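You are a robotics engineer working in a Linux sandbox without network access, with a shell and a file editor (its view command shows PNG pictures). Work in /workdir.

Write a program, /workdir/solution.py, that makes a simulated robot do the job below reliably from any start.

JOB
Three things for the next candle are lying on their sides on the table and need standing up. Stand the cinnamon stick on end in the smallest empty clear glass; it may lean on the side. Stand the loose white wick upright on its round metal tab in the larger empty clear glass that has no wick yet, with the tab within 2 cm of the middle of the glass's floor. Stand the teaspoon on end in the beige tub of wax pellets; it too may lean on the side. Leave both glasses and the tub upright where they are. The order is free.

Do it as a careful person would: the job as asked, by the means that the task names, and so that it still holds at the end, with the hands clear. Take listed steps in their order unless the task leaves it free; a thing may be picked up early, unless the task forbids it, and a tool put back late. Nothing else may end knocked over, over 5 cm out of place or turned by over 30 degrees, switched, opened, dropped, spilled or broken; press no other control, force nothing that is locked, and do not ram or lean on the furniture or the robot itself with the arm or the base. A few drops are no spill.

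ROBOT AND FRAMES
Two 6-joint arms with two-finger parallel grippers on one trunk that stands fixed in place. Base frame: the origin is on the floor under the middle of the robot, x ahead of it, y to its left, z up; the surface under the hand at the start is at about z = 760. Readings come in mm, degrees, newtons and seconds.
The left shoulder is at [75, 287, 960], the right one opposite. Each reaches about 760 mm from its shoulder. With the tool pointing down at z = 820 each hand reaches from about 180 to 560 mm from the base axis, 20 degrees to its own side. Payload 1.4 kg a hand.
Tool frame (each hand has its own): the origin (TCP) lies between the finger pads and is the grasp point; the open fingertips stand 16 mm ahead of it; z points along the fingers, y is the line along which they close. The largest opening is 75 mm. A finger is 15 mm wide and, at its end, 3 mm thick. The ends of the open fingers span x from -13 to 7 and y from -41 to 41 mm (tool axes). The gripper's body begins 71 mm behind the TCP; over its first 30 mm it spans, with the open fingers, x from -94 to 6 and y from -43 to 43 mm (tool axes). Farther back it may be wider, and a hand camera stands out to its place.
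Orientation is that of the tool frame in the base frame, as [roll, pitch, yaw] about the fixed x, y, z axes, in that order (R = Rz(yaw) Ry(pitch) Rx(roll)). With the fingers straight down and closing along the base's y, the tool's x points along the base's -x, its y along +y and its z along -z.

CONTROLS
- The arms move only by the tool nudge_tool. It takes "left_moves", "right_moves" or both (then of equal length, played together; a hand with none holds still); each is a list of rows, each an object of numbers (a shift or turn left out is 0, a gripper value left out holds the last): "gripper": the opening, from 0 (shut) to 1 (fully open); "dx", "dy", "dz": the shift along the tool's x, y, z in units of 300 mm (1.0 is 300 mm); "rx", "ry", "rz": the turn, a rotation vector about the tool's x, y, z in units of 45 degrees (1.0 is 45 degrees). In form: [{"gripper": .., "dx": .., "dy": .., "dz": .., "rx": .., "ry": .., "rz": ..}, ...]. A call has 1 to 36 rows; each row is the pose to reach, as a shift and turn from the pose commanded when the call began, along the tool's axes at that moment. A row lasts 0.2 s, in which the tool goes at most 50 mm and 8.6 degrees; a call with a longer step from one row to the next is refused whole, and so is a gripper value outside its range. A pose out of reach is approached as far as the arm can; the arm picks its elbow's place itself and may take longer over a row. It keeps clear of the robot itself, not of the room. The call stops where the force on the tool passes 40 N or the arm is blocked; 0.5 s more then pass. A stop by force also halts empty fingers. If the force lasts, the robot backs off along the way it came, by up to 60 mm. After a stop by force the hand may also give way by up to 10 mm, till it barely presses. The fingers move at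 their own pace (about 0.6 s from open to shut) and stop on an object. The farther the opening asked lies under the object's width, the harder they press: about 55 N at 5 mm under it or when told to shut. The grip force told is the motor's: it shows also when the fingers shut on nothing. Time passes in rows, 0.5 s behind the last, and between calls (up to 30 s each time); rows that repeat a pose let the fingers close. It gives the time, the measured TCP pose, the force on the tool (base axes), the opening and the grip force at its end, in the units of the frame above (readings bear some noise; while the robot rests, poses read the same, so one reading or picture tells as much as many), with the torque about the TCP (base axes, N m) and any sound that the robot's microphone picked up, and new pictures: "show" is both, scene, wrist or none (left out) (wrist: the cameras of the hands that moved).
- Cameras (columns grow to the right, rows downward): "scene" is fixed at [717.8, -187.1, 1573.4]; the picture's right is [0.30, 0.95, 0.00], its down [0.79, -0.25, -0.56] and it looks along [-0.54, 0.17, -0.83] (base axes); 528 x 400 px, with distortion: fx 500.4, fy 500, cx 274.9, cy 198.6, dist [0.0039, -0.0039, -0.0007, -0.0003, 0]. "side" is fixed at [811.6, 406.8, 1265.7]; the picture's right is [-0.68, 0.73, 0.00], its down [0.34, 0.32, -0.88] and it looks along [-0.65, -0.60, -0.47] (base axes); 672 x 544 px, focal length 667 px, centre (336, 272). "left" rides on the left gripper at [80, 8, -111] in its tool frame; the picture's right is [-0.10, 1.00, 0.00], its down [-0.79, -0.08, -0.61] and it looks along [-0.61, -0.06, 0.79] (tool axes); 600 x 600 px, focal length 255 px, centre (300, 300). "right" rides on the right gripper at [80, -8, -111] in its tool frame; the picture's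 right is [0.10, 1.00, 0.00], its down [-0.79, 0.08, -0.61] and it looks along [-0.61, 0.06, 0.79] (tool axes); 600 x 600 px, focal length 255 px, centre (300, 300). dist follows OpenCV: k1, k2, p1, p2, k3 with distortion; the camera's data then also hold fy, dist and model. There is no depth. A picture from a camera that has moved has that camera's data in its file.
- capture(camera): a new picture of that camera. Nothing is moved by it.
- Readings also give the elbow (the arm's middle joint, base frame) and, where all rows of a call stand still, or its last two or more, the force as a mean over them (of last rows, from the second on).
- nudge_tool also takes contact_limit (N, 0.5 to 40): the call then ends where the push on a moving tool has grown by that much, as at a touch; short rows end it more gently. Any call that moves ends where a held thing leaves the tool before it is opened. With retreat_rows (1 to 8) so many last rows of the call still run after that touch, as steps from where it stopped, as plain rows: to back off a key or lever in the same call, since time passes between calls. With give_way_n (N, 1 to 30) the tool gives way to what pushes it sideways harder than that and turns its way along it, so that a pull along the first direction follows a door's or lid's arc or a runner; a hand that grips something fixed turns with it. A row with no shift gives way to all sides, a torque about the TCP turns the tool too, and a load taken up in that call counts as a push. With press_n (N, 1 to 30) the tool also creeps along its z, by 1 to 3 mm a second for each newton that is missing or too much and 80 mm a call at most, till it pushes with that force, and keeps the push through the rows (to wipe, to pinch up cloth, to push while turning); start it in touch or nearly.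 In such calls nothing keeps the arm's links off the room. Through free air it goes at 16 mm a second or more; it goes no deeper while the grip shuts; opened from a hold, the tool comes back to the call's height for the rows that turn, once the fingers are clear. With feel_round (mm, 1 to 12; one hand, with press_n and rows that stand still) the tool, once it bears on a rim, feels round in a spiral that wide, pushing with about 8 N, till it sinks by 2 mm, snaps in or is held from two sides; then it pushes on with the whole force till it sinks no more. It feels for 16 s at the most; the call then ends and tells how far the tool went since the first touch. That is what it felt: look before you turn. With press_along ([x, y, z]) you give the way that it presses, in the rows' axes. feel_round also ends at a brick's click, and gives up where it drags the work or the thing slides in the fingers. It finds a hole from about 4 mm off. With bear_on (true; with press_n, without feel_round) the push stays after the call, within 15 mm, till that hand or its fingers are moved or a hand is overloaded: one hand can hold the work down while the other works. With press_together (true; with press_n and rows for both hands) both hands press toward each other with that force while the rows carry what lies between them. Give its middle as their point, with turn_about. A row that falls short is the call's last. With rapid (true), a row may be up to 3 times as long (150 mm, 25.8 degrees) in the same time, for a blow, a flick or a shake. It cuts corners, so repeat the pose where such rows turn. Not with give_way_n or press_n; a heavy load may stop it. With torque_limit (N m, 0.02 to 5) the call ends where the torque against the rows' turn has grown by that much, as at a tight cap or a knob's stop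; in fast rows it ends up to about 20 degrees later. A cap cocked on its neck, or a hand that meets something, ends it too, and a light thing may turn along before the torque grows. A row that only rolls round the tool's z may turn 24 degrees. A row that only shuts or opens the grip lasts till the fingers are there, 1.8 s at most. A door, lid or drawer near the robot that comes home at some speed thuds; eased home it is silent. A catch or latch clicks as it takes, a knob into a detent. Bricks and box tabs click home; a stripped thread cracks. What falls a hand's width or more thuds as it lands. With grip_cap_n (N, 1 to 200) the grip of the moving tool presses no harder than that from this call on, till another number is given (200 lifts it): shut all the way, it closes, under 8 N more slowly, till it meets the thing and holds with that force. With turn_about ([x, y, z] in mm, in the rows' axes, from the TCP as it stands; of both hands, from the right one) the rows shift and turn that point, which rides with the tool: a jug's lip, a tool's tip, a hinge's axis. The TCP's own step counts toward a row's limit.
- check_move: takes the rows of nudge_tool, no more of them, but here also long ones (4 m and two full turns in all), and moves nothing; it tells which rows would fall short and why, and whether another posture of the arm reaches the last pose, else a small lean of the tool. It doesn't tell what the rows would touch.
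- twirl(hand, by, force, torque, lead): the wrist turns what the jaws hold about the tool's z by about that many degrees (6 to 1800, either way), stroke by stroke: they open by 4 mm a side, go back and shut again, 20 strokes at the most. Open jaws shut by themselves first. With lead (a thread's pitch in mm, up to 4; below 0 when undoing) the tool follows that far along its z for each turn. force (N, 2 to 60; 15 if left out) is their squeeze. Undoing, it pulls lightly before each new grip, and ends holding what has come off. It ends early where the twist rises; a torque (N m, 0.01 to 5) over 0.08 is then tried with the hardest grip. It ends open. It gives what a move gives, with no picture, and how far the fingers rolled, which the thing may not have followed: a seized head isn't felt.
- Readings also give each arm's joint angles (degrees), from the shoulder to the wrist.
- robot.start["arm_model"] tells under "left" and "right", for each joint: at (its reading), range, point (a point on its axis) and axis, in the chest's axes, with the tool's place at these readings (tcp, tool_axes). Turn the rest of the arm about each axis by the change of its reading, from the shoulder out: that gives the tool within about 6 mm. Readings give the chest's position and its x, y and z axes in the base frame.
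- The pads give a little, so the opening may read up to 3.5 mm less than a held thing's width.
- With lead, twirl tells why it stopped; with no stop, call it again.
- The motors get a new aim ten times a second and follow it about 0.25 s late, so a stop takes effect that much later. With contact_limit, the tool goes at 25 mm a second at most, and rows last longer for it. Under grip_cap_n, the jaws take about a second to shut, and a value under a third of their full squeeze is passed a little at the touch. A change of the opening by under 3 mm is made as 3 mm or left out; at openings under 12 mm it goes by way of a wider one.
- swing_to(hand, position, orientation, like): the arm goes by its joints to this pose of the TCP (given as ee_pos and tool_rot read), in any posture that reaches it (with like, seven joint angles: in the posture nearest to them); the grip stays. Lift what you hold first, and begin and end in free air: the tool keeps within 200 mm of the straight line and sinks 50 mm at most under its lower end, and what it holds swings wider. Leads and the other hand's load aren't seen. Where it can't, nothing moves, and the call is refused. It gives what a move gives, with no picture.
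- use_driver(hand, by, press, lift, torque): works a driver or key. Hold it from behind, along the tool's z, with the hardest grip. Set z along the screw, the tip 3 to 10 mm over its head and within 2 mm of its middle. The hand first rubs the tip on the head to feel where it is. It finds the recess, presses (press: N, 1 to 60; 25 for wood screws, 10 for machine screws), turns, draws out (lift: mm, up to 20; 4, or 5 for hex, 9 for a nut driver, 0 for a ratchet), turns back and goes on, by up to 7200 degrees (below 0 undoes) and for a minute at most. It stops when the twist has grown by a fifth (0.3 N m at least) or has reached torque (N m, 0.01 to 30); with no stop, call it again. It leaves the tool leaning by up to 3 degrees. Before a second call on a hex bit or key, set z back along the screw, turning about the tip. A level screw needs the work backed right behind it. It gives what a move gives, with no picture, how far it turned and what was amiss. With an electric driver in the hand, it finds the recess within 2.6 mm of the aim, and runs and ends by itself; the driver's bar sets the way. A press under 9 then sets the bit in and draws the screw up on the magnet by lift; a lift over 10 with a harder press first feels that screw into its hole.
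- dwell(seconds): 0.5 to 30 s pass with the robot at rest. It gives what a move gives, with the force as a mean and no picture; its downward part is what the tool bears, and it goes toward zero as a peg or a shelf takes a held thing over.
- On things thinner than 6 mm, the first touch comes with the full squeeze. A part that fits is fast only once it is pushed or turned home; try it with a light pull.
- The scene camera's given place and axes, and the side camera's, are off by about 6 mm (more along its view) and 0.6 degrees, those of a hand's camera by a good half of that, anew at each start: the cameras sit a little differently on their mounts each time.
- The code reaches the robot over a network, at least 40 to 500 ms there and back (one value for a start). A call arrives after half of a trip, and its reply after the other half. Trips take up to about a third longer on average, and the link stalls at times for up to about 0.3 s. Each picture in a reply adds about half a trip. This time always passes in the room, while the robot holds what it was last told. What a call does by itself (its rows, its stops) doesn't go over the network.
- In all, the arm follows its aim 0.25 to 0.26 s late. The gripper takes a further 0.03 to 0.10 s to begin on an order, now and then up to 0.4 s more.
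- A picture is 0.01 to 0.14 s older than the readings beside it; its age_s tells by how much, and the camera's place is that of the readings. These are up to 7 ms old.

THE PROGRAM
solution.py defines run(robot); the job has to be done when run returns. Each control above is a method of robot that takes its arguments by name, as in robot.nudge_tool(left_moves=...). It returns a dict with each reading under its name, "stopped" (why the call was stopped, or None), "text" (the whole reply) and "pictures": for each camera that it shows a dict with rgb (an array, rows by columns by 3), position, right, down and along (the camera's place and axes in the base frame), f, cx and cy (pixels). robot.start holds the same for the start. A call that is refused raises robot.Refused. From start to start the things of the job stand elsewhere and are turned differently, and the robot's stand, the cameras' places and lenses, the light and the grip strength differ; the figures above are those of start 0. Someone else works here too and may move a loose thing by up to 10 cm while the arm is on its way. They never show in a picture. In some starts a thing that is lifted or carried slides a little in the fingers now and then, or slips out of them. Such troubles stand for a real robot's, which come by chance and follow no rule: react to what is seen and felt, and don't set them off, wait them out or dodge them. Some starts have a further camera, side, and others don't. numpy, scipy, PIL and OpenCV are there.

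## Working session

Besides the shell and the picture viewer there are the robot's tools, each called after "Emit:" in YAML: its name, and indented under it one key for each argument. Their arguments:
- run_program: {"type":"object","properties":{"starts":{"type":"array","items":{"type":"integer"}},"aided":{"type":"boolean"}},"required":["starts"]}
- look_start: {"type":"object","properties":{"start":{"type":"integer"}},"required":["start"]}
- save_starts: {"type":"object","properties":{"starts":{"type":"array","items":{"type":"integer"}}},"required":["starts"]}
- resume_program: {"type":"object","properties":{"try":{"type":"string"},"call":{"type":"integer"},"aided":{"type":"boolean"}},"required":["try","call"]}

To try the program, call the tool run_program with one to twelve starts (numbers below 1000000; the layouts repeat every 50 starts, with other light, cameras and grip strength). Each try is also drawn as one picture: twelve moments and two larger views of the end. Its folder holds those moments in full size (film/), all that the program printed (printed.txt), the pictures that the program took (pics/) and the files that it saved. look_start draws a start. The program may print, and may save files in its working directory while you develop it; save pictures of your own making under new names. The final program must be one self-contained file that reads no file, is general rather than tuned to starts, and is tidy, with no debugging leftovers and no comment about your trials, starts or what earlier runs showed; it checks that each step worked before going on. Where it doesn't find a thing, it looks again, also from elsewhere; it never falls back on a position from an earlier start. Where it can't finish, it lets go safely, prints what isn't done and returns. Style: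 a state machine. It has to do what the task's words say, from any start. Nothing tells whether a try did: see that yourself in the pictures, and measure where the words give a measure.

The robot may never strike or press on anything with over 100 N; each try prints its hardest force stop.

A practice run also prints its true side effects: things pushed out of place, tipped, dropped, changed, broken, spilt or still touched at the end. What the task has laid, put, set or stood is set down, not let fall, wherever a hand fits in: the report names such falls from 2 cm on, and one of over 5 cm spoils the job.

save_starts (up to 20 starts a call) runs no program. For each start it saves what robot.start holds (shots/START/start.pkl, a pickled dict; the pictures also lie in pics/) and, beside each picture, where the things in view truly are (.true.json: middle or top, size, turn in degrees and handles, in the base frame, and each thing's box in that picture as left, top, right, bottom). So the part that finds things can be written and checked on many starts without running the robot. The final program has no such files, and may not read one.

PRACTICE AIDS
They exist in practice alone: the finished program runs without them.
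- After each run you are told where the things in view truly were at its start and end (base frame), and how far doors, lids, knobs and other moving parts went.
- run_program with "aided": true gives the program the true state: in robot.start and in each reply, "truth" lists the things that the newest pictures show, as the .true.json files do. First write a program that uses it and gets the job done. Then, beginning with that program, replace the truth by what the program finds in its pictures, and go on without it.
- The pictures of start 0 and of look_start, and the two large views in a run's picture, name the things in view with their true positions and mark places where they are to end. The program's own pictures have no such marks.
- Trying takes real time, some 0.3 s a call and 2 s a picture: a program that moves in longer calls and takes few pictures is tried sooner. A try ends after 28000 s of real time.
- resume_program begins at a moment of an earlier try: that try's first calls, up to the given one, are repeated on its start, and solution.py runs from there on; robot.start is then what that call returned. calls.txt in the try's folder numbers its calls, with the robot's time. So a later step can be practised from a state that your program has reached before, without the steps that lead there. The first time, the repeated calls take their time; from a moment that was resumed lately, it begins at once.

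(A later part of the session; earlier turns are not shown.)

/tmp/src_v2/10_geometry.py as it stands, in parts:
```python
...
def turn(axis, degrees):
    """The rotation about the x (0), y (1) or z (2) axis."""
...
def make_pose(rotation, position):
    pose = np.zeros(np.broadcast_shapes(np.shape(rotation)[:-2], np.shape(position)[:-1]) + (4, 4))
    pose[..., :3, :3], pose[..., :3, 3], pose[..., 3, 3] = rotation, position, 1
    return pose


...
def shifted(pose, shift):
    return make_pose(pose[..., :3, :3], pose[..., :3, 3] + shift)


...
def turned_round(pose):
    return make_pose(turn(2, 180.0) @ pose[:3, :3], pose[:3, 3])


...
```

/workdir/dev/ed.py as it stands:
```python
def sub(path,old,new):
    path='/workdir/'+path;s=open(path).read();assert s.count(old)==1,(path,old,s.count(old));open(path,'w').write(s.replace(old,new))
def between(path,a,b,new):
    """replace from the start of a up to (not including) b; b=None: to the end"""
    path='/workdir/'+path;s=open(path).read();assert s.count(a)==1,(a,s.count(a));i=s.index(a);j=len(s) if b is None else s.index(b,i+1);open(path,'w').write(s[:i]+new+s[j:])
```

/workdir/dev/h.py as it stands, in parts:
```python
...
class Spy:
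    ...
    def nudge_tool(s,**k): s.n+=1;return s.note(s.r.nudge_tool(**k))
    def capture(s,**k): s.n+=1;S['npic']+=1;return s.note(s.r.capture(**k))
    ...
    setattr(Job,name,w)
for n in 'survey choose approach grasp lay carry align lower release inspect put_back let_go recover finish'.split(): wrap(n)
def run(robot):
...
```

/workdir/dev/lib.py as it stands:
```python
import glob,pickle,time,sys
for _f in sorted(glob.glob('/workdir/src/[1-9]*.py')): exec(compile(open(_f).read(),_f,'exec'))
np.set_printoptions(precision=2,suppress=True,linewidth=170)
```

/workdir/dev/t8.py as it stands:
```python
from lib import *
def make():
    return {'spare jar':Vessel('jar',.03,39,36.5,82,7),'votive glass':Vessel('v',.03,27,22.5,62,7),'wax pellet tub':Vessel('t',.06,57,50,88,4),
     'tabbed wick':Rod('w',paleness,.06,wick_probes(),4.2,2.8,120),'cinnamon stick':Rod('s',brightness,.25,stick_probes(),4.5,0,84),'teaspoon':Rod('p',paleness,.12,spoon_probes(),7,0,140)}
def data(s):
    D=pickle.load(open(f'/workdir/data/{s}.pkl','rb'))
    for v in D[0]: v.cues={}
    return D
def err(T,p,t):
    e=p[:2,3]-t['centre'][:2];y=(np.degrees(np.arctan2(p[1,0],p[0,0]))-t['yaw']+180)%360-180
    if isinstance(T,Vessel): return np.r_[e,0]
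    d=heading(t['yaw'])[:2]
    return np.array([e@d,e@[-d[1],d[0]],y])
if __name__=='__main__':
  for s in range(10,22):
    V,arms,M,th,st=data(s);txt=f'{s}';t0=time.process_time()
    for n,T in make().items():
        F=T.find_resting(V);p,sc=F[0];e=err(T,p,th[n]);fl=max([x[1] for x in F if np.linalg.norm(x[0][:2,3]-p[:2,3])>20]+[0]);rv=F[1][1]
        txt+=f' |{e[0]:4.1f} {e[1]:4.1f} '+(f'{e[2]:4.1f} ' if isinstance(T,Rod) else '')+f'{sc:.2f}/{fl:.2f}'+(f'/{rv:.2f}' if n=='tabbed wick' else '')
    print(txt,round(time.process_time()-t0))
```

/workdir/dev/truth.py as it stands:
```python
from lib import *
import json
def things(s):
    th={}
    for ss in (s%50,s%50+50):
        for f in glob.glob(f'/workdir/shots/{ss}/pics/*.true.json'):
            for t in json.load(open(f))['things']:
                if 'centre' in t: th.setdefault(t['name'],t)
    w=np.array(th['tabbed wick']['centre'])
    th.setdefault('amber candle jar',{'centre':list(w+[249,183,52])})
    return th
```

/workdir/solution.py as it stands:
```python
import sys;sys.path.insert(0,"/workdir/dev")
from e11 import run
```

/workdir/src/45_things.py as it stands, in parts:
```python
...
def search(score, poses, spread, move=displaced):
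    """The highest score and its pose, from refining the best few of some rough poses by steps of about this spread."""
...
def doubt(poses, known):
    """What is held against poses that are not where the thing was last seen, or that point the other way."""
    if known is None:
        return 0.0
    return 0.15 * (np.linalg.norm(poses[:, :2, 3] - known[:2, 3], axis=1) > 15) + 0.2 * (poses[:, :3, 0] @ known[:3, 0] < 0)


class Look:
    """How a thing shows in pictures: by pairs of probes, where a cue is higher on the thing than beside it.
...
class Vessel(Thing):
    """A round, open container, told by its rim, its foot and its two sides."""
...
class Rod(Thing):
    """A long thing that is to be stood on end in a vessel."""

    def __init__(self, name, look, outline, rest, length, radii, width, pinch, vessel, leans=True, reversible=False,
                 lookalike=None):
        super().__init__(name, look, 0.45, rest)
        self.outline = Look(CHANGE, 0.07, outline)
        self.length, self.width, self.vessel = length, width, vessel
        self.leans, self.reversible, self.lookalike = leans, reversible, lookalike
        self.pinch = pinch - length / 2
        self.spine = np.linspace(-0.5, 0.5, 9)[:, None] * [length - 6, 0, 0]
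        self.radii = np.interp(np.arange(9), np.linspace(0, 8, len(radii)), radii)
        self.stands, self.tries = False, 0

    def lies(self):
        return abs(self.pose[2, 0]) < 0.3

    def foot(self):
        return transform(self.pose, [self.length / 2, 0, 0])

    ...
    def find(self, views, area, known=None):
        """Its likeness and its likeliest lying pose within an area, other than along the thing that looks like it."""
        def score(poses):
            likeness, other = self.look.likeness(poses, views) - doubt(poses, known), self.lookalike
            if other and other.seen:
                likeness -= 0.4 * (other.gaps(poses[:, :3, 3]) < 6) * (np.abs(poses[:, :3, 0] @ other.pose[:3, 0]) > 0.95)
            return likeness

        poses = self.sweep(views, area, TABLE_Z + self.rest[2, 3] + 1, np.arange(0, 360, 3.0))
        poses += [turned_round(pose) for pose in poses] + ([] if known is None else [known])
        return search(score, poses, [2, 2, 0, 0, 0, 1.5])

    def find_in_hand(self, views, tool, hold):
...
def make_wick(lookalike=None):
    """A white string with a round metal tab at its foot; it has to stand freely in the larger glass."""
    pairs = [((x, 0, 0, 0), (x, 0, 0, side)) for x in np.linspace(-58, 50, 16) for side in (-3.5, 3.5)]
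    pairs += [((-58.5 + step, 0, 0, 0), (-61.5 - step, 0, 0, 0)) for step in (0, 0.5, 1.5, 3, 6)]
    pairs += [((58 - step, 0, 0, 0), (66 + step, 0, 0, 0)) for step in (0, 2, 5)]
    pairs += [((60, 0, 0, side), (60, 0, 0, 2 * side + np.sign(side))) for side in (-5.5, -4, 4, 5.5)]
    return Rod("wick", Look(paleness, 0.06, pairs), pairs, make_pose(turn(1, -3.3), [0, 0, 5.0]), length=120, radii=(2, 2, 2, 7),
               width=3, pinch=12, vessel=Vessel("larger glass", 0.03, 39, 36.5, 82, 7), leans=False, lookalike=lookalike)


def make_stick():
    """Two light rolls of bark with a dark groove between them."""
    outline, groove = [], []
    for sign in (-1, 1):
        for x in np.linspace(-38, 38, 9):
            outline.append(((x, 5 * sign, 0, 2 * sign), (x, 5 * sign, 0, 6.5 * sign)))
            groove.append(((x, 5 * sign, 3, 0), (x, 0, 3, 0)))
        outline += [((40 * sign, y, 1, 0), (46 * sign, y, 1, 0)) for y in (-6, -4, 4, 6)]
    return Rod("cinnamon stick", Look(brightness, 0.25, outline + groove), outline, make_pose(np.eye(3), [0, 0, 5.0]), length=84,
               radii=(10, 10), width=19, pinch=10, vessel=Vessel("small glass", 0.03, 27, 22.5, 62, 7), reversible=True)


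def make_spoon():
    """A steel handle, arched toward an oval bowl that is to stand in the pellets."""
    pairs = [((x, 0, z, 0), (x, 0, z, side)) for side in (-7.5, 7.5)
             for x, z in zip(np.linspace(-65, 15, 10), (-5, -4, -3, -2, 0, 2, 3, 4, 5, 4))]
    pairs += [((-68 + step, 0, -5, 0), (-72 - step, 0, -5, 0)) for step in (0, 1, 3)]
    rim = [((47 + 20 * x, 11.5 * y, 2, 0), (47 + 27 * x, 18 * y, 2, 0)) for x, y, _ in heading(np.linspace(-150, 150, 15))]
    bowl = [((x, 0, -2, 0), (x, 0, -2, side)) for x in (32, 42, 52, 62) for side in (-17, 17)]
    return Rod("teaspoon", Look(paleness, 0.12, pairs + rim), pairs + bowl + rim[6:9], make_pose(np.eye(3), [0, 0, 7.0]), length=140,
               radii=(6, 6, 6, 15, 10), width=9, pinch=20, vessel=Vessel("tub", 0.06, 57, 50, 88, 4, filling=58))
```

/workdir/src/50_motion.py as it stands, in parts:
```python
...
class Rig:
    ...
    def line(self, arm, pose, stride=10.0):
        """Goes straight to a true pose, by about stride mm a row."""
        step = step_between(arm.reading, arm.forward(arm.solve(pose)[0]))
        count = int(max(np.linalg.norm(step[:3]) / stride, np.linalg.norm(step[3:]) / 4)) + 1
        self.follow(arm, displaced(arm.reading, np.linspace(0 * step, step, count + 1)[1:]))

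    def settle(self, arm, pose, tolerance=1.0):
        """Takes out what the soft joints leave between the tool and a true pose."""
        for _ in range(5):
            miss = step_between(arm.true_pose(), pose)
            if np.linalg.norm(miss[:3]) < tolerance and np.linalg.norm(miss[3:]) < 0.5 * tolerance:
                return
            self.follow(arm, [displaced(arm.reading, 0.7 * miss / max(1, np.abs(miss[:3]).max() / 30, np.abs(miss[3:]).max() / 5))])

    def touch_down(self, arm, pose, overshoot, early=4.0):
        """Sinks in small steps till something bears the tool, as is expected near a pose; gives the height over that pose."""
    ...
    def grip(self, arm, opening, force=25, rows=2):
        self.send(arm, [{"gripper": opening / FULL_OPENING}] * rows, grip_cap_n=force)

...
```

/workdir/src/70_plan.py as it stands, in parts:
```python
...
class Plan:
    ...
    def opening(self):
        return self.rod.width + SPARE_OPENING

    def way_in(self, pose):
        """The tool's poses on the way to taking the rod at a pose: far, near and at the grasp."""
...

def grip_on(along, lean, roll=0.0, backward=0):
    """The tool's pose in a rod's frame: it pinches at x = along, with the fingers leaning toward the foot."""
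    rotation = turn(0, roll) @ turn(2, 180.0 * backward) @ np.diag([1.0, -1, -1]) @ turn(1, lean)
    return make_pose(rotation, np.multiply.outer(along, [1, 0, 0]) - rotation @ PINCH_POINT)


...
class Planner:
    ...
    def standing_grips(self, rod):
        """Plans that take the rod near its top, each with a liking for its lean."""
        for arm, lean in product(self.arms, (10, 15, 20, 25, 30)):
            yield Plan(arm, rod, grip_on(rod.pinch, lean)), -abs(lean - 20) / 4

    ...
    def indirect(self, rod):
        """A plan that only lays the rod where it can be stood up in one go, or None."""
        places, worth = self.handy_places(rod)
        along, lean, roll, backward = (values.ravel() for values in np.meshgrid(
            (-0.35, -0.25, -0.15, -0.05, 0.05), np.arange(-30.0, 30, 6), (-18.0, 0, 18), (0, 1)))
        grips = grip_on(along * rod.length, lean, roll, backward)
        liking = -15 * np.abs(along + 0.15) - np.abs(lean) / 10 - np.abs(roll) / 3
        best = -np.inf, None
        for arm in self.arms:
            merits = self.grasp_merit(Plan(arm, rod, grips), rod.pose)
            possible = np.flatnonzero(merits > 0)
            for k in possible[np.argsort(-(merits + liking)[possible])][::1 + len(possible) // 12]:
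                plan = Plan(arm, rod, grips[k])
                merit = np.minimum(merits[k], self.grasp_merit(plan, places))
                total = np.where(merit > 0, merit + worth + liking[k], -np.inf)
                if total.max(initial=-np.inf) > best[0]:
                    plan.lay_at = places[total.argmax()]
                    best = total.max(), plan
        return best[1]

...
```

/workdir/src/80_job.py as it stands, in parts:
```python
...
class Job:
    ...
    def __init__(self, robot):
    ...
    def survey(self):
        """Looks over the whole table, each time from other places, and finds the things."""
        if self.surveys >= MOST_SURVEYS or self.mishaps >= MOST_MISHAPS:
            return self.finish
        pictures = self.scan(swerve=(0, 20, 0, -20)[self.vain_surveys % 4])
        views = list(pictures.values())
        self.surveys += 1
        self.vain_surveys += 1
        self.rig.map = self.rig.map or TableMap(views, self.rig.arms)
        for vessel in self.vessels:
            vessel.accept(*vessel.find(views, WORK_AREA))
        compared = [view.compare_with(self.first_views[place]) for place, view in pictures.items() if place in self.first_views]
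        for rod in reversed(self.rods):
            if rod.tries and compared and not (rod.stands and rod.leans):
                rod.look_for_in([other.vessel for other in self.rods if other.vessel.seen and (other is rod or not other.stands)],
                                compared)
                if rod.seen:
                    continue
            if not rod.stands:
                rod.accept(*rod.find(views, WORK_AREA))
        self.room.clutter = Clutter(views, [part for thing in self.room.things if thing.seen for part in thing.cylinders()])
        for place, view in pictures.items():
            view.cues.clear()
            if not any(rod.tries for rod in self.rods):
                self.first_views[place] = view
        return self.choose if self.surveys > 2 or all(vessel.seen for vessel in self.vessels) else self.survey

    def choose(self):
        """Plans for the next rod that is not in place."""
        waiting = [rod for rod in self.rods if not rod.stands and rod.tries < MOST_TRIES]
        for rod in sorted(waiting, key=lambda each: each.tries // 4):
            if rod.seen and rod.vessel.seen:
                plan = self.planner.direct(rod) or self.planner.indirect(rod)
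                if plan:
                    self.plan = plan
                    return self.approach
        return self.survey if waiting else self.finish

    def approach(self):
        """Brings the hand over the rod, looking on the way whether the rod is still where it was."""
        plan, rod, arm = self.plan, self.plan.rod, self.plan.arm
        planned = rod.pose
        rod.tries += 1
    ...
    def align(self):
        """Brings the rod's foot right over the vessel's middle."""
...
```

```bash
cd /workdir
grep -h -i "mem" runs/018_start3[79]/log.txt; sort -k2 -n /tmp/mon.txt | tail -5; grep -n -B12 -m1 RESULT runs/018_start37/log.txt | cut -c1-150; sed -n 38,62p runs/018_start37/calls.txt | tr '\n' ';'
```

```text
   mem import peak 104 now 104
   mem before map peak 132 now 131
   mem after map peak 265 now 235
   mem before clutter peak 914 now 249
   mem after clutter peak 914 now 260
MEM ['936164', 'kB', 'VmRSS:', '266416', 'kB', 'RssAnon:', '20']
   mem import peak 104 now 104
   mem before map peak 132 now 131
   mem after map peak 266 now 235
   mem before clutter peak 1022 now 250
   mem after clutter peak 1022 now 260
MEM ['1046536', 'kB', 'VmRSS:', '267072', 'kB', 'RssAnon:', '20']
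bash: line 132: setsid: command not found
5-   small gl 0.55 [476.5 83.6 760.0] err[0.7 -0.9]
6-   larger g 0.42 [496.3 -136.2 760.0] err[1.0 -1.7]
7-   tub 0.46 [479.0 210.0 760.0] err[0.5 -1.4]
8-   teaspoon 0.75 [254.7 251.0 767.0] err[-0.7 3.1 0.0] tilt 90.0 yaw -91 | true 0 -91.0 [760.0, 774.0]
9-   wick 0.80 [358.9 9.2 765.0] err[-0.1 -1.9 0.0] tilt 93.3 yaw -90 | true 93 -90.0 [755.0, 774.0]
10-   cinnamon 0.79 [337.6 124.5 765.0] err[0.9 -0.6 0.0] tilt 90.0 yaw -151 | true 0 29.0 [760.0, 769.0]
11-   mem before clutter peak 914 now 249
12-   mem after clutter peak 914 now 260
13-MEM ['936164', 'kB', 'VmRSS:', '266416', 'kB', 'RssAnon:', '20']
14-TRIAL F12 a-50 L20 r0
15-   touch 0.5 [8.0 5.5 3.9 1.7 1.0 0.8 0.6 0.5 0.6] miss [1.3 -0.4]
16-   in hand [12.8 -1.6 88.2] hold [44.8 0.0 27.8] w 0.9 t 137.4 z 767.0 tilt 18
17:RESULT F12 a-50 L20 r0 w8.4 r0 SLIP lift stopped in row 8 (l
38 83.7 s nudge_tool;39 109.9 s nudge_tool;40 114.7 s nudge_tool;41 115.0 s capture;42 118.6 s nudge_tool;43 119.8 s nudge_tool;44 121.2 s nudge_tool;45 122.5 s nudge_tool;46 123.9 s nudge_tool;47 125.3 s nudge_tool;48 126.7 s nudge_tool;49 128.1 s nudge_tool;50 129.5 s nudge_tool;51 130.7 s nudge_tool;52 134.7 s nudge_tool;53 137.4 s nudge_tool;54 139.6 s nudge_tool;55 139.9 s capture;56 141.8 s nudge_tool;57 143.2 s nudge_tool;58 143.5 s capture;59 147.1 s nudge_tool;60 148.3 s nudge_tool;61 149.5 s nudge_tool;62 150.7 s nudge_tool;
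```

```bash
cd /workdir; cat dev/align.py; cat > dev/e10.py <<'EOF'
import numpy as np
from scipy.spatial.transform import Rotation
def run(robot):
    def show(tag,r):
        t=r.get('truth');t=t['things'] if isinstance(t,dict) else t
        s=[x for x in t or [] if x['name']=='teaspoon']
        print(tag,r['clock'],'w',r['left_width'],'F',r['left_grasp_force'],r['left_ee_pos'],r['left_tool_rot'],r['stopped'],s and (s[0]['centre'],s[0]['tilt'],s[0]['yaw'],s[0]['foot_top_z']))
        return r
    r=show('start',robot.start)
    robot.capture(camera='left')
    R=Rotation.from_euler('xyz',r['left_tool_rot'],degrees=True).as_matrix()
    up=R.T@[0,0,1]
    for k in range(7):
        r=show(k,robot.nudge_tool(left_moves=[dict(zip(('dx','dy','dz'),(up*10/300).tolist()))]))
        robot.capture(camera='left')
EOF
echo 'import sys;sys.path.insert(0,"/workdir/dev")
from e10 import run' > solution.py
```

```text
from lib import *
def to_truth(M,wick_start):
    P,D=pickle.load(open('/workdir/dev/ref.pkl','rb'));P=P[::3]+np.array(wick_start)-[310,-90,765];D=D[::3];k=slice(0,None,max(1,len(M.points)//5000))
    i,j=match_marks((M.points[k,:2],None,M.looks[k]),(P[:,:2],None,D));a,b=M.points[k][i],P[j]
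    R=Rotation.align_vectors(np.r_[b-b.mean(0),[[0,0,1e4]]],np.r_[a-a.mean(0),[[0,0,1e4]]])[0].as_matrix()
    G=make_pose(R,b.mean(0)-R@a.mean(0));sc=np.linalg.norm(b-b.mean(0),axis=1).sum()/np.linalg.norm(a-a.mean(0),axis=1).sum()
    return G,(len(i),round(100*sc-100,2))
```

Emit:
resume_program:
  try: "018_start37"
  call: 52
  aided: true

```text
start 37: the program ran to its end; ended at 146 s after 15 calls; force stops 0; side effects: none; picture: runs/019_start37/film.png
truly, at the start (base frame, mm): cinnamon stick middle [338.0, 124.0, 765.0], turned 29.0 degrees; votive glass top [477.0, 83.0, 767.0], turned -156.0 degrees; tabbed wick middle [360.0, 10.0, 765.0], turned -90.0 degrees; middle of the spare jar's floor top [496.0, -136.0, 767.0], turned 179.0 degrees; teaspoon middle [257.0, 247.0, 767.0], turned -91.0 degrees; wax pellet tub middle [480.0, 210.0, 804.0], turned -90.0 degrees; votive glass middle [477.0, 83.0, 791.0], turned -156.0 degrees; spare jar middle [496.0, -136.0, 801.0], turned 179.0 degrees; rosewood chopstick middle [602.0, 216.0, 843.0], turned 77.0 degrees; rose petal middle [529.0, 304.0, 763.0], turned 8.0 degrees; rose petal middle [544.0, 318.0, 763.0], turned 6.0 degrees; rose petal middle [562.0, 299.0, 763.0], turned 11.0 degrees; amber candle jar middle [609.0, 193.0, 817.0], turned -90.0 degrees; rose petal middle [587.0, 298.0, 763.0], turned -57.0 degrees; rose bud middle [651.0, 274.0, 765.0], turned -79.0 degrees; rose bud middle [656.0, 285.0, 766.0], turned 105.0 degrees
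truly, at the end (base frame, mm): cinnamon stick middle [338.0, 124.0, 765.0], turned 29.0 degrees; votive glass top [477.0, 83.0, 767.0], turned -156.0 degrees; tabbed wick middle [360.0, 10.0, 765.0], turned -90.0 degrees; middle of the spare jar's floor top [496.0, -136.0, 767.0], turned 179.0 degrees; teaspoon middle [248.0, 262.0, 767.0], turned -86.0 degrees; wax tub top [480.0, 210.0, 764.0], turned -90.0 degrees; wax pellet tub middle [480.0, 210.0, 804.0], turned -90.0 degrees; rose petal middle [529.0, 304.0, 763.0], turned 8.0 degrees; rose petal middle [544.0, 318.0, 763.0], turned 6.0 degrees; votive glass middle [477.0, 83.0, 791.0], turned -156.0 degrees; rose petal middle [562.0, 299.0, 763.0], turned 11.0 degrees; spare jar middle [496.0, -136.0, 801.0], turned 179.0 degrees; rose petal middle [587.0, 298.0, 763.0], turned -57.0 degrees; rosewood chopstick middle [602.0, 216.0, 843.0], turned 77.0 degrees; amber candle jar middle [609.0, 193.0, 817.0], turned -90.0 degrees; rose petal middle [624.0, 391.0, 763.0], turned -102.0 degrees
start 134.7 w 8.4 F 16.7 [258.0, 304.2, 776.5] [178.6, -20.7, -85.3] None ([257.0, 246.0, 767.0], 0, -90.0, [760.0, 774.0])
0 136.1 w 8.4 F 15.7 [255.2, 304.4, 778.4] [177.9, -20.3, -85.2] None ([255.0, 247.0, 768.0], 1, -90.0, [760.0, 776.0])
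1 137.5 w 8.4 F 16.6 [254.1, 303.8, 788.8] [177.9, -20.2, -85.3] None ([253.0, 247.0, 778.0], 1, -90.0, [770.0, 786.0])
2 139.4 w 8.4 F 13.2 [253.6, 303.2, 798.9] [177.8, -19.9, -85.6] None ([252.0, 246.0, 777.0], 12, -91.0, [756.0, 799.0])
3 140.8 w 8.4 F 13.2 [254.0, 303.2, 807.3] [177.8, -19.9, -85.6] None ([252.0, 247.0, 784.0], 14, -91.0, [759.0, 808.0])
4 142.2 w 8.4 F 13.0 [255.0, 304.0, 816.1] [177.8, -19.9, -85.5] None ([253.0, 247.0, 792.0], 15, -91.0, [767.0, 817.0])
5 143.6 w 8.4 F 13.1 [255.3, 303.7, 825.6] [177.9, -19.9, -85.6] None ([254.0, 247.0, 802.0], 15, -91.0, [777.0, 827.0])
6 145.4 w 0.0 F 14.6 [253.6, 303.4, 837.2] [177.9, -19.9, -85.5] stopped in row 1 (left hand): the held thing left the tool; the commanded pose is now the measured one ([248.0, 262.0, 767.0], 13, -86.0, [757.0, 778.0])
```

```bash
cd /workdir; sed -i 's/k=slice(0,None,max(1,len(M.points)\/\/5000))/k=slice(0,None,max(1,len(M.points)\/\/2500))/; s/P=P\[::3\]+/P=P[::5]+/; s/D=D\[::3\]/D=D[::5]/' dev/align.py; python3 -c "
import pickle;P,D=pickle.load(open('/workdir/dev/ref.pkl','rb'));print(P.shape,D.dtype)"; ls runs/019_start37/pics | tail -12; rm -f /tmp/m.png; python3 - <<'EOF'
import cv2,glob,numpy as np
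fs=sorted(glob.glob('/workdir/runs/019_start37/pics/*left.png'))[-8:]
ims=[cv2.resize(cv2.imread(f)[215:335,250:350],None,fx=4,fy=4,interpolation=cv2.INTER_CUBIC) for f in fs]
cv2.imwrite('/tmp/m.png',np.vstack([np.hstack(ims[:4]),np.hstack(ims[4:])]))
EOF
```

```text
(31780, 3) float32
074_left.json
074_left.png
076_left.json
076_left.png
078_left.json
078_left.png
081_left.json
081_left.png
083_left.json
083_left.png
085_left.json
085_left.png
```

View /tmp/m.png

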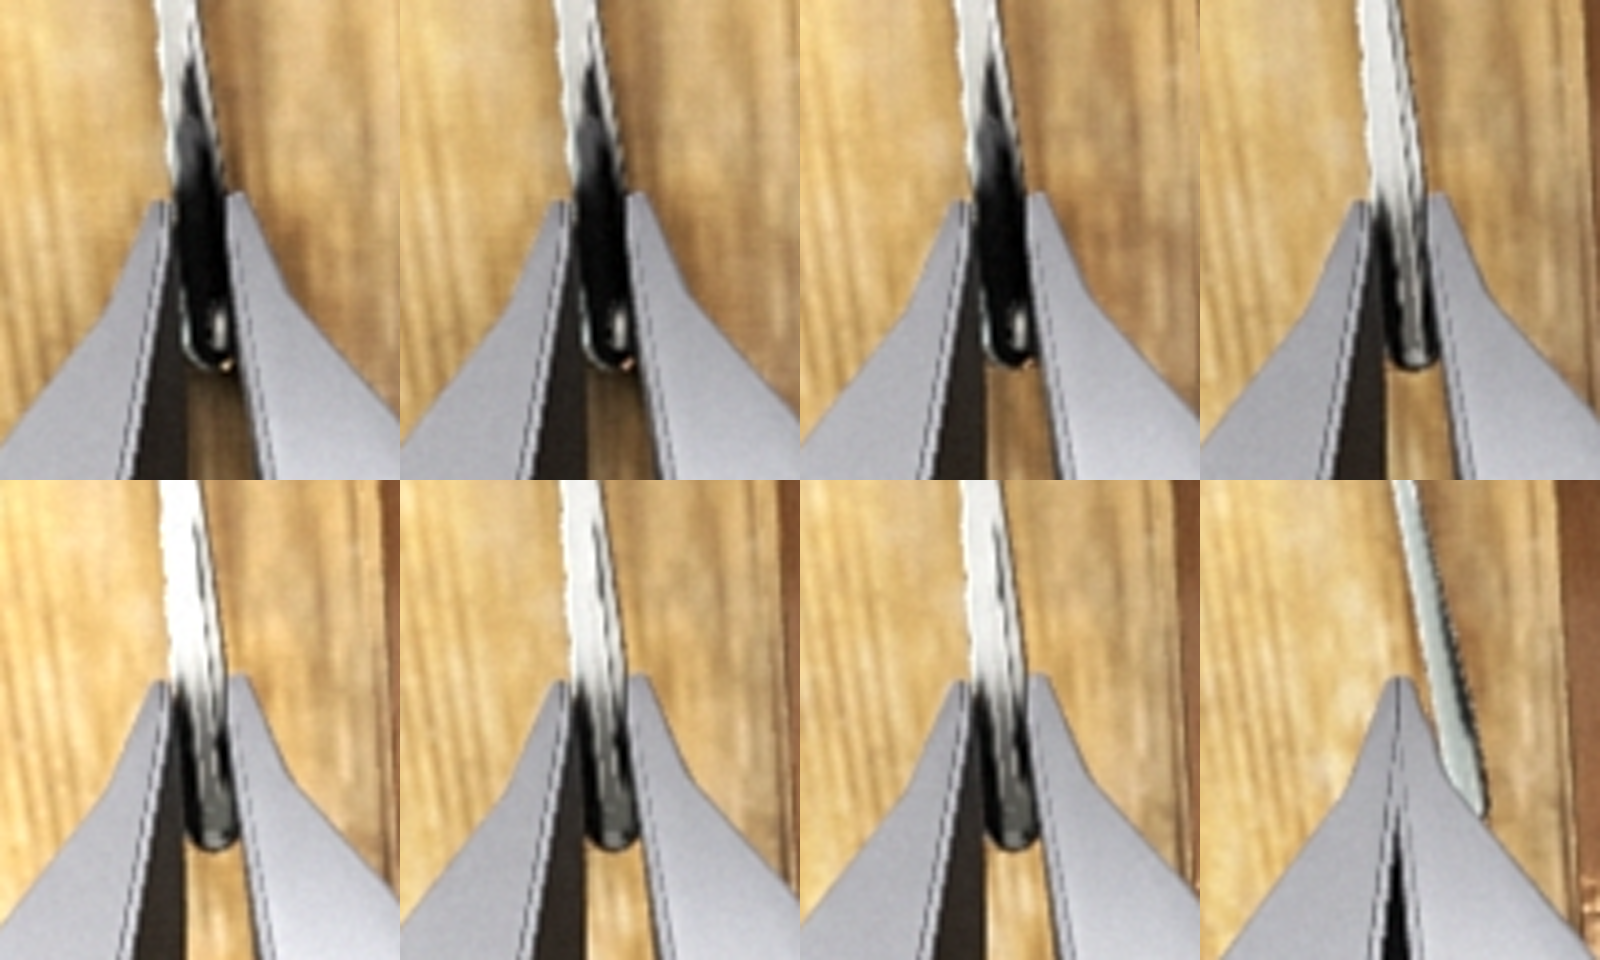

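```bash
cd /workdir
cat > dev/e10.py <<'EOF'
import numpy as np
from scipy.spatial.transform import Rotation
def run(robot):
    def show(tag,r):
        t=r.get('truth');t=t['things'] if isinstance(t,dict) else t
        s=[x for x in t or [] if x['name']=='teaspoon']
        print(tag,r['clock'],'w',r['left_width'],'F',r['left_grasp_force'],r['left_ee_pos'][2],r['stopped'],s and (s[0]['centre'],s[0]['tilt'],s[0]['yaw']))
        return r
    r=show('start',robot.start)
    R=Rotation.from_euler('xyz',r['left_tool_rot'],degrees=True).as_matrix()
    def go(*ps): return robot.nudge_tool(left_moves=[dict(zip(('dx','dy','dz'),(R.T@p/300).tolist())) for p in ps])
    a=np.array([0,-1.,0])*30
    go([0,0,15]);go(a/2,a);show('down',go([0,0,-8],[0,0,-16],[0,0,-16]))
    r=show('grip',robot.nudge_tool(left_moves=[{'gripper':0}]*5,grip_cap_n=25))
    for k in range(12):
        r=show(k,go([0,0,10]))
        if r['stopped']: break
EOF
```

```text
(no output)
```

Emit:
resume_program:
  try: "018_start37"
  call: 51
  aided: true

```text
start 37: the program ran to its end; ended at 144 s after 10 calls; force stops 0; side effects: none; picture: runs/020_start37/film.png
truly, at the start (base frame, mm): cinnamon stick middle [338.0, 124.0, 765.0], turned 29.0 degrees; votive glass top [477.0, 83.0, 767.0], turned -156.0 degrees; tabbed wick middle [360.0, 10.0, 765.0], turned -90.0 degrees; middle of the spare jar's floor top [496.0, -136.0, 767.0], turned 179.0 degrees; teaspoon middle [257.0, 247.0, 767.0], turned -91.0 degrees; wax pellet tub middle [480.0, 210.0, 804.0], turned -90.0 degrees; votive glass middle [477.0, 83.0, 791.0], turned -156.0 degrees; spare jar middle [496.0, -136.0, 801.0], turned 179.0 degrees; rosewood chopstick middle [602.0, 216.0, 843.0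], turned 77.0 degrees; rose petal middle [529.0, 304.0, 763.0], turned 8.0 degrees; rose petal middle [544.0, 318.0, 763.0], turned 6.0 degrees; rose petal middle [562.0, 299.0, 763.0], turned 11.0 degrees; amber candle jar middle [609.0, 193.0, 817.0], turned -90.0 degrees; rose petal middle [587.0, 298.0, 763.0], turned -57.0 degrees; rose bud middle [651.0, 274.0, 765.0], turned -79.0 degrees; rose bud middle [656.0, 285.0, 766.0], turned 105.0 degrees
truly, at the end (base frame, mm): cinnamon stick middle [338.0, 124.0, 765.0], turned 29.0 degrees; votive glass top [477.0, 83.0, 767.0], turned -156.0 degrees; tabbed wick middle [360.0, 10.0, 765.0], turned -90.0 degrees; middle of the spare jar's floor top [496.0, -136.0, 767.0], turned 179.0 degrees; teaspoon middle [255.0, 256.0, 767.0], turned -92.0 degrees; wax tub top [480.0, 210.0, 764.0], turned -90.0 degrees; wax pellet tub middle [480.0, 210.0, 804.0], turned -90.0 degrees; rose petal middle [529.0, 304.0, 763.0], turned 8.0 degrees; votive glass middle [477.0, 83.0, 791.0], turned -156.0 degrees; rose petal middle [544.0, 318.0, 763.0], turned 6.0 degrees; rose petal middle [562.0, 299.0, 763.0], turned 11.0 degrees; spare jar middle [496.0, -136.0, 801.0], turned 179.0 degrees; rose petal middle [587.0, 298.0, 763.0], turned -57.0 degrees; rosewood chopstick middle [602.0, 216.0, 843.0], turned 77.0 degrees; amber candle jar middle [609.0, 193.0, 817.0], turned -90.0 degrees; rose petal middle [624.0, 391.0, 763.0], turned -102.0 degrees
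start 130.7 w 29.0 F 0.4 776.5 None ([257.0, 247.0, 767.0], 0, -91.0)
down 134.2 w 28.7 F 0.0 776.7 None ([257.0, 247.0, 767.0], 0, -91.0)
grip 137.2 w 7.0 F 25.4 776.6 None ([257.0, 246.0, 767.0], 0, -91.0)
0 138.2 w 6.7 F 25.3 777.8 None ([256.0, 245.0, 767.0], 0, -91.0)
1 139.2 w 6.7 F 24.9 785.4 None ([254.0, 245.0, 775.0], 1, -91.0)
2 140.2 w 6.7 F 25.2 795.4 None ([254.0, 245.0, 783.0], 5, -91.0)
3 141.1 w 6.7 F 25.2 805.9 None ([252.0, 245.0, 793.0], 5, -91.0)
4 142.1 w 8.1 F 0.1 815.5 None ([252.0, 252.0, 780.0], 15, -91.0)
5 143.4 w 0.0 F 42.7 818.0 stopped in row 1 (left hand): the held thing left the tool; the commanded pose is now the measured one ([255.0, 256.0, 767.0], 13, -92.0)
```

```bash
cd /workdir
cat dev/t12.py; cat dev/t22.py; grep -h -A2 "MOVED teaspoon" runs/012_start33/log.txt runs/013_start23/log.txt | cut -c1-150 | head -12
```

```text
from lib import *
from truth import things
from t8 import data
class R: pass
st=pickle.load(open('/workdir/shots/0/start.pkl','rb'));r=R();r.start=st
class FakeClutter:
    def __init__(s,w): s.w=w
    def gaps(s,p): return np.hypot(np.maximum(np.linalg.norm(p[...,:2]-s.w[:2]-[249,183],axis=-1)-85,0),np.maximum(p[...,2]-880,0))
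    def is_bare(s,p): return (p[...,0]>s.w[0]-118)&(p[...,1]>s.w[1]-290)
for s in range(int(sys.argv[1]),int(sys.argv[2])):
    th=things(s)
    if 'spare jar' not in th: continue
    rig=Rig(r)
    for a in rig.arms: a.joints=PARKED.copy()
    rods=[make_spoon(),make_stick(),make_wick()]
    for rod,n,v in zip(rods,('teaspoon','cinnamon stick','tabbed wick'),('wax pellet tub','votive glass','spare jar')):
        rod.pose=rod.resting(*th[n]['centre'][:2],th[n]['yaw']);rod.vessel.pose=rod.vessel.resting(*th[v]['centre'][:2],0)
    room=Room(rig,rods+[x.vessel for x in rods]);room.clutter=FakeClutter(np.array(th['tabbed wick']['centre']));P=Planner(room);txt=f'{s:2d}';t=time.process_time()
    for rod in rods:
        d=P.direct(rod)
        txt+=' | '
        if d is None:
            p=P.indirect(rod)
            if p is None: txt+='NONE';continue
            e=step_between(rod.pose,p.lay_at);txt+=f'{p.arm.name[0]}({e[0]:4.0f},{e[1]:4.0f},{e[5]:4.0f}) ';rod.pose=p.lay_at;d=P.direct(rod)
            if d is None: txt+='NONE2';continue
        txt+=f"{d.arm.name[0]} {np.degrees(np.arcsin(d.grip[0,2])):.0f}";rod.pose=rod.upright(0)
    print(txt,f'{time.process_time()-t:.0f}s')
"""true and false likeness of lying rods, for candidate cues"""
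from rv import *
cv2.setNumThreads(1)
def mk(k): return lambda r,b: paleness(r,b)+k*np.log(b+30)
CUES={'k0':(paleness,0.06)}
def cands(rod,V,area):
    poses=rod.sweep(V,area,TABLE_Z+rod.rest[2,3]+1,np.arange(0,360,3.0))
    sc=partial(rod.likeness,views=V)
    return [search(sc,[p,turned_round(p)],[2,2,0,0,0,1.5]) for p in poses]
for name in sys.argv[1:]:
    R=Run(name)
    groups=[('S',g) for g in surveys(R)[:2]]+[('n',[k]) for k,r in R.recs.items() if r['state']=='approach' and r['rod']=='wick'][:4]
    for kind,g in groups:
        c,t=truth_of(R,g,'wick');V=[R.view(k) for k in g];out=[]
        for cn,(cue,con) in CUES.items():
            rod=make_wick();rod.look.cue=cue;rod.look.contrast=con
            area=WORK_AREA if kind=='S' else Grid(*((m-130,m+130) for m in R.recs[g[0]]['known']['wick'][:2,3]))
            cs=cands(rod,V,area);d=[np.linalg.norm(p[:3,3]-c) if c is not None else 999 for l,p in cs]
            tr=max([l for (l,p),x in zip(cs,d) if x<8],default=0);fa=max([(l,p) for (l,p),x in zip(cs,d) if x>60],default=(0,np.eye(4)),key=score_of)
            out.append(f"{tr:.2f}/{fa[0]:.2f}@{fa[1][0,3]:3.0f},{fa[1][1,3]:4.0f}")
        print(name[-2:],kind,g[0],' | '.join(out),flush=True);R.cache.clear()
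   !!MOVED teaspoon [309.0, 267.0, 767.0] -> [307.0, 199.0, 767.0] 140.0 141.0 between 359.2 362.4
   pic34 left n=130 corr[-2.6 1.5 0.1 -0.0 0.2 0.2] w=28.4
   teaspoon 0.51 [306.3 197.8 767.0] err[-2.4 -0.6 0.0] tilt 90.0 yaw 140 | true 13 141.0 [757.0, 778.0]
--
   !!MOVED teaspoon [288.0, 287.0, 767.0] -> [335.0, 234.0, 767.0] 50.0 57.0 between 386.5 389.9
   pic34 left n=178 corr[-2.6 0.4 -0.0 -0.0 0.1 0.1] w=29.2
   teaspoon 0.62 [333.9 234.0 767.0] err[1.0 1.0 0.0] tilt 90.0 yaw 58 | true 0 57.0 [760.0, 774.0]
```

```bash
cd /workdir; rm -rf /tmp/src_v3; cp -r src /tmp/src_v3; python3 - <<'EOF'
import sys;sys.path.insert(0,'/workdir/dev')
from ed import *
T='src/45_things.py'
sub(T,'''    """What is held against poses that are not where the thing was last seen, or that point the other way."""
    if known is None:
        return 0.0
    return 0.15 * (np.linalg.norm(poses[:, :2, 3] - known[:2, 3], axis=1) > 15) + 0.2 * (poses[:, :3, 0] @ known[:3, 0] < 0)
''','''    """What is held against poses that are not where the thing was last seen, or that are turned round or over."""
    if known is None:
        return 0.0
    moved = np.linalg.norm(poses[:, :2, 3] - known[:2, 3], axis=1) > 15
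    turned = (poses[:, :3, :3] * known[:3, :3]).sum(axis=1).min(axis=1) < 0
    return 0.15 * moved + 0.2 * turned
''')
sub(T,'''    def __init__(self, name, look, outline, rest, length, radii, width, pinch, vessel, leans=True, reversible=False,
                 lookalike=None):
        super().__init__(name, look, 0.45, rest)
''','''    def __init__(self, name, look, outline, rests, length, radii, width, pinch, vessel, leans=True, reversible=False,
                 flat=False, lookalike=None):
        super().__init__(name, look, 0.45, rests[0])
        self.rests = rests
''')
sub(T,"self.leans, self.reversible, self.lookalike = leans, reversible, lookalike","self.leans, self.reversible, self.flat, self.lookalike = leans, reversible, flat, lookalike")
sub(T,'''    def foot(self):''','''    def is_upside_down(self):
        return self.rest[2, 2] < 0

    def foot(self):''')
sub(T,'''        poses += [turned_round(pose) for pose in poses] + ([] if known is None else [known])
        return search(score, poses, [2, 2, 0, 0, 0, 1.5])
''','''        poses = [pose @ np.linalg.inv(self.rest) @ rest for pose in poses for rest in self.rests]
        poses += [turned_round(pose) for pose in poses] + ([] if known is None else [known])
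        return search(score, poses, [2, 2, 0, 0, 0, 1.5])

    def accept(self, likeness, pose):
        if super().accept(likeness, pose) and self.lies():
            self.rest = max(self.rests, key=lambda rest: rest[2, 2] * pose[2, 2])
        return self.seen
''')
between(T,'    return Rod("wick"','\n\n\ndef make_stick','''    return Rod("wick", Look(paleness, 0.06, pairs), pairs, [make_pose(turn(1, -3.3), [0, 0, 5.0])], length=120,
               radii=(2, 2, 2, 7), width=3, pinch=12, vessel=Vessel("larger glass", 0.03, 39, 36.5, 82, 7), leans=False,
               lookalike=lookalike)''')
between(T,'    return Rod("cinnamon stick"','\n\n\ndef make_spoon','''    return Rod("cinnamon stick", Look(brightness, 0.25, outline + groove), outline, [make_pose(np.eye(3), [0, 0, 5.0])],
               length=84, radii=(10, 10), width=19, pinch=10, vessel=Vessel("small glass", 0.03, 27, 22.5, 62, 7),
               reversible=True)''')
between(T,'    return Rod("teaspoon"',None,'''    rests = [make_pose(np.eye(3), [0, 0, 7.0]), make_pose(turn(1, 4) @ turn(0, 180), [0, 0, 8.0])]
    return Rod("teaspoon", Look(paleness, 0.12, pairs + rim), pairs + bowl + rim[6:9], rests, length=140,
               radii=(6, 6, 6, 15, 10), width=8, pinch=40, vessel=Vessel("tub", 0.06, 57, 50, 88, 4, filling=58), flat=True)
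''')
P='src/70_plan.py'
sub(P,'''def grip_on(along, lean, roll=0.0, backward=0):
    """The tool's pose in a rod's frame: it pinches at x = along, with the fingers leaning toward the foot."""
    rotation = turn(0, roll) @ turn(2, 180.0 * backward) @ np.diag([1.0, -1, -1]) @ turn(1, lean)
''','''def grip_on(rod, along, lean, roll=0.0, backward=0):
    """The tool's pose in a rod's frame: it pinches from above at x = along, with the fingers leaning toward the foot."""
    rotation = turn(0, roll + 180.0 * rod.is_upside_down()) @ turn(2, 180.0 * backward) @ np.diag([1.0, -1, -1]) @ turn(1, lean)
''')
sub(P,"grip_on(rod.pinch, lean)","grip_on(rod, rod.pinch, lean)")
sub(P,'''            (-0.35, -0.25, -0.15, -0.05, 0.05), np.arange(-30.0, 30, 6), (-18.0, 0, 18), (0, 1)))
        grips = grip_on(along * rod.length, lean, roll, backward)
''','''            (-0.35, -0.25, -0.15, -0.05, 0.05), np.arange(-30.0, 30, 6), (0.0,) if rod.flat else (-18.0, 0, 18), (0, 1)))
        grips = grip_on(rod, along * rod.length, lean, roll, backward)
''')
J='src/80_job.py'
sub(J,'''                return self.choose
        return self.grasp

''','''                return self.choose
        return self.level if rod.flat and rod.lies() and not rod.is_upside_down() else self.grasp

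    def level(self):
        """Presses lightly on a flat handle with the shut fingertips: if it lay askew, it would tip out of the pinch."""
        plan, arm = self.plan, self.plan.arm
        grasp = plan.way_in(plan.rod.pose)[2]
        over = shifted(grasp, 22 * UP)
        self.rig.grip(arm, 0, force=10)
        self.rig.line(arm, over)
        self.rig.settle(arm, over)
        self.rig.touch_down(arm, grasp, overshoot=0, early=15)
        self.rig.line(arm, shifted(over, 5 * UP))
        self.rig.grip(arm, plan.opening())
        return self.grasp

''')
sub('dev/h.py',"survey choose approach grasp","survey choose approach level grasp")
EOF
sed -i 's/rods=\[make_spoon(),make_stick(),make_wick()\]/rods=[make_spoon(),make_stick(),make_wick()];rods[0].pinch=float(sys.argv[3])-70/; s/    for rod in rods:\r\?$/    for rod in rods[1:]: rod.pose=rod.upright(0)\n    for rod in rods[:1]:/' dev/t12.py; cd dev; (python3 t12.py 0 50 20 > /tmp/p20.txt & python3 t12.py 0 50 42 > /tmp/p42.txt; wait); paste /tmp/p20.txt /tmp/p42.txt | expand -t 45
```

```text
 0 | l(  35,  -4,  50) l 20 7s                0 | NONE 1s
 1 | l( -16,   9, -33) l 20 10s               1 | NONE 1s
 2 | l(  -2,   8, -41) l 20 7s                2 | NONE 0s
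 3 | l(  27,  49, -58) l 20 6s                3 | NONE 0s
 4 | l( -17, -12, -20) l 20 7s                4 | NONE 1s
 5 | l 20 1s                                  5 | NONE 1s
 6 | l(   7,   3, -63) l 20 4s                6 | NONE 0s
 7 | l 20 0s                                  7 | NONE 1s
 8 | l( -10,  -1, -46) l 20 8s                8 | NONE 1s
 9 | l(  25,  -5,  58) l 20 6s                9 | NONE 1s
10 | l 20 1s                                 10 | NONE 1s
11 | l 20 1s                                 11 | NONE 1s
12 | l(   0,  10, -22) l 20 8s               12 | NONE 1s
13 | l 20 1s                                 13 | NONE 1s
14 | l 20 1s                                 14 | NONE 1s
15 | l 20 1s                                 15 | NONE 1s
16 | l 20 1s                                 16 | NONE 1s
18 | l(   4,  -3, -24) l 20 8s               18 | NONE 0s
19 | l 10 1s                                 19 | NONE 1s
20 | l 20 1s                                 20 | NONE 1s
21 | l 20 1s                                 21 | NONE 1s
22 | l(  11,  -4, -51) l 20 7s               22 | NONE 0s
23 | l(  17,   8,  25) l 20 7s               23 | NONE 1s
24 | l 20 1s                                 24 | NONE 1s
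25 | l 20 1s                                 25 | NONE 1s
27 | l 20 1s                                 27 | NONE 1s
28 | r(  29,   5, -56) r 20 5s               28 | NONE 0s
29 | r 10 1s                                 29 | NONE 1s
30 | l 10 1s                                 30 | NONE 1s
31 | l(  -6,  -1, -65) l 20 6s               31 | NONE 0s
32 | l( -22,  12, -16) l 20 4s               32 | NONE 0s
33 | l(  -4,   3, -35) l 20 8s               33 | NONE 0s
34 | l(   3,   8, -33) l 20 9s               34 | NONE 0s
35 | l(  -9,  -2,  31) l 20 7s               35 | NONE 0s
36 | l( -17,  11, -53) l 20 5s               36 | NONE 0s
37 | l 20 1s                                 37 | NONE 0s
38 | l 20 1s                                 38 | NONE 1s
39 | l 20 1s                                 39 | NONE 0s
40 | l 10 1s                                 40 | NONE 0s
42 | l 30 0s                                 42 | NONE 0s
43 | l(   8,  -9,  95) l 20 9s               43 | NONE 0s
44 | r 20 0s                                 44 | NONE 1s
45 | l(   1,  -1, -44) l 20 10s              45 | NONE 0s
46 | l( -19,  -9, -21) l 20 10s              46 | NONE 0s
47 | l(   8,   9, -29) l 20 8s               47 | NONE 0s
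48 | l 20 1s                                 48 | NONE 1s
49 | l 20 1s                                 49 | NONE 0s
```

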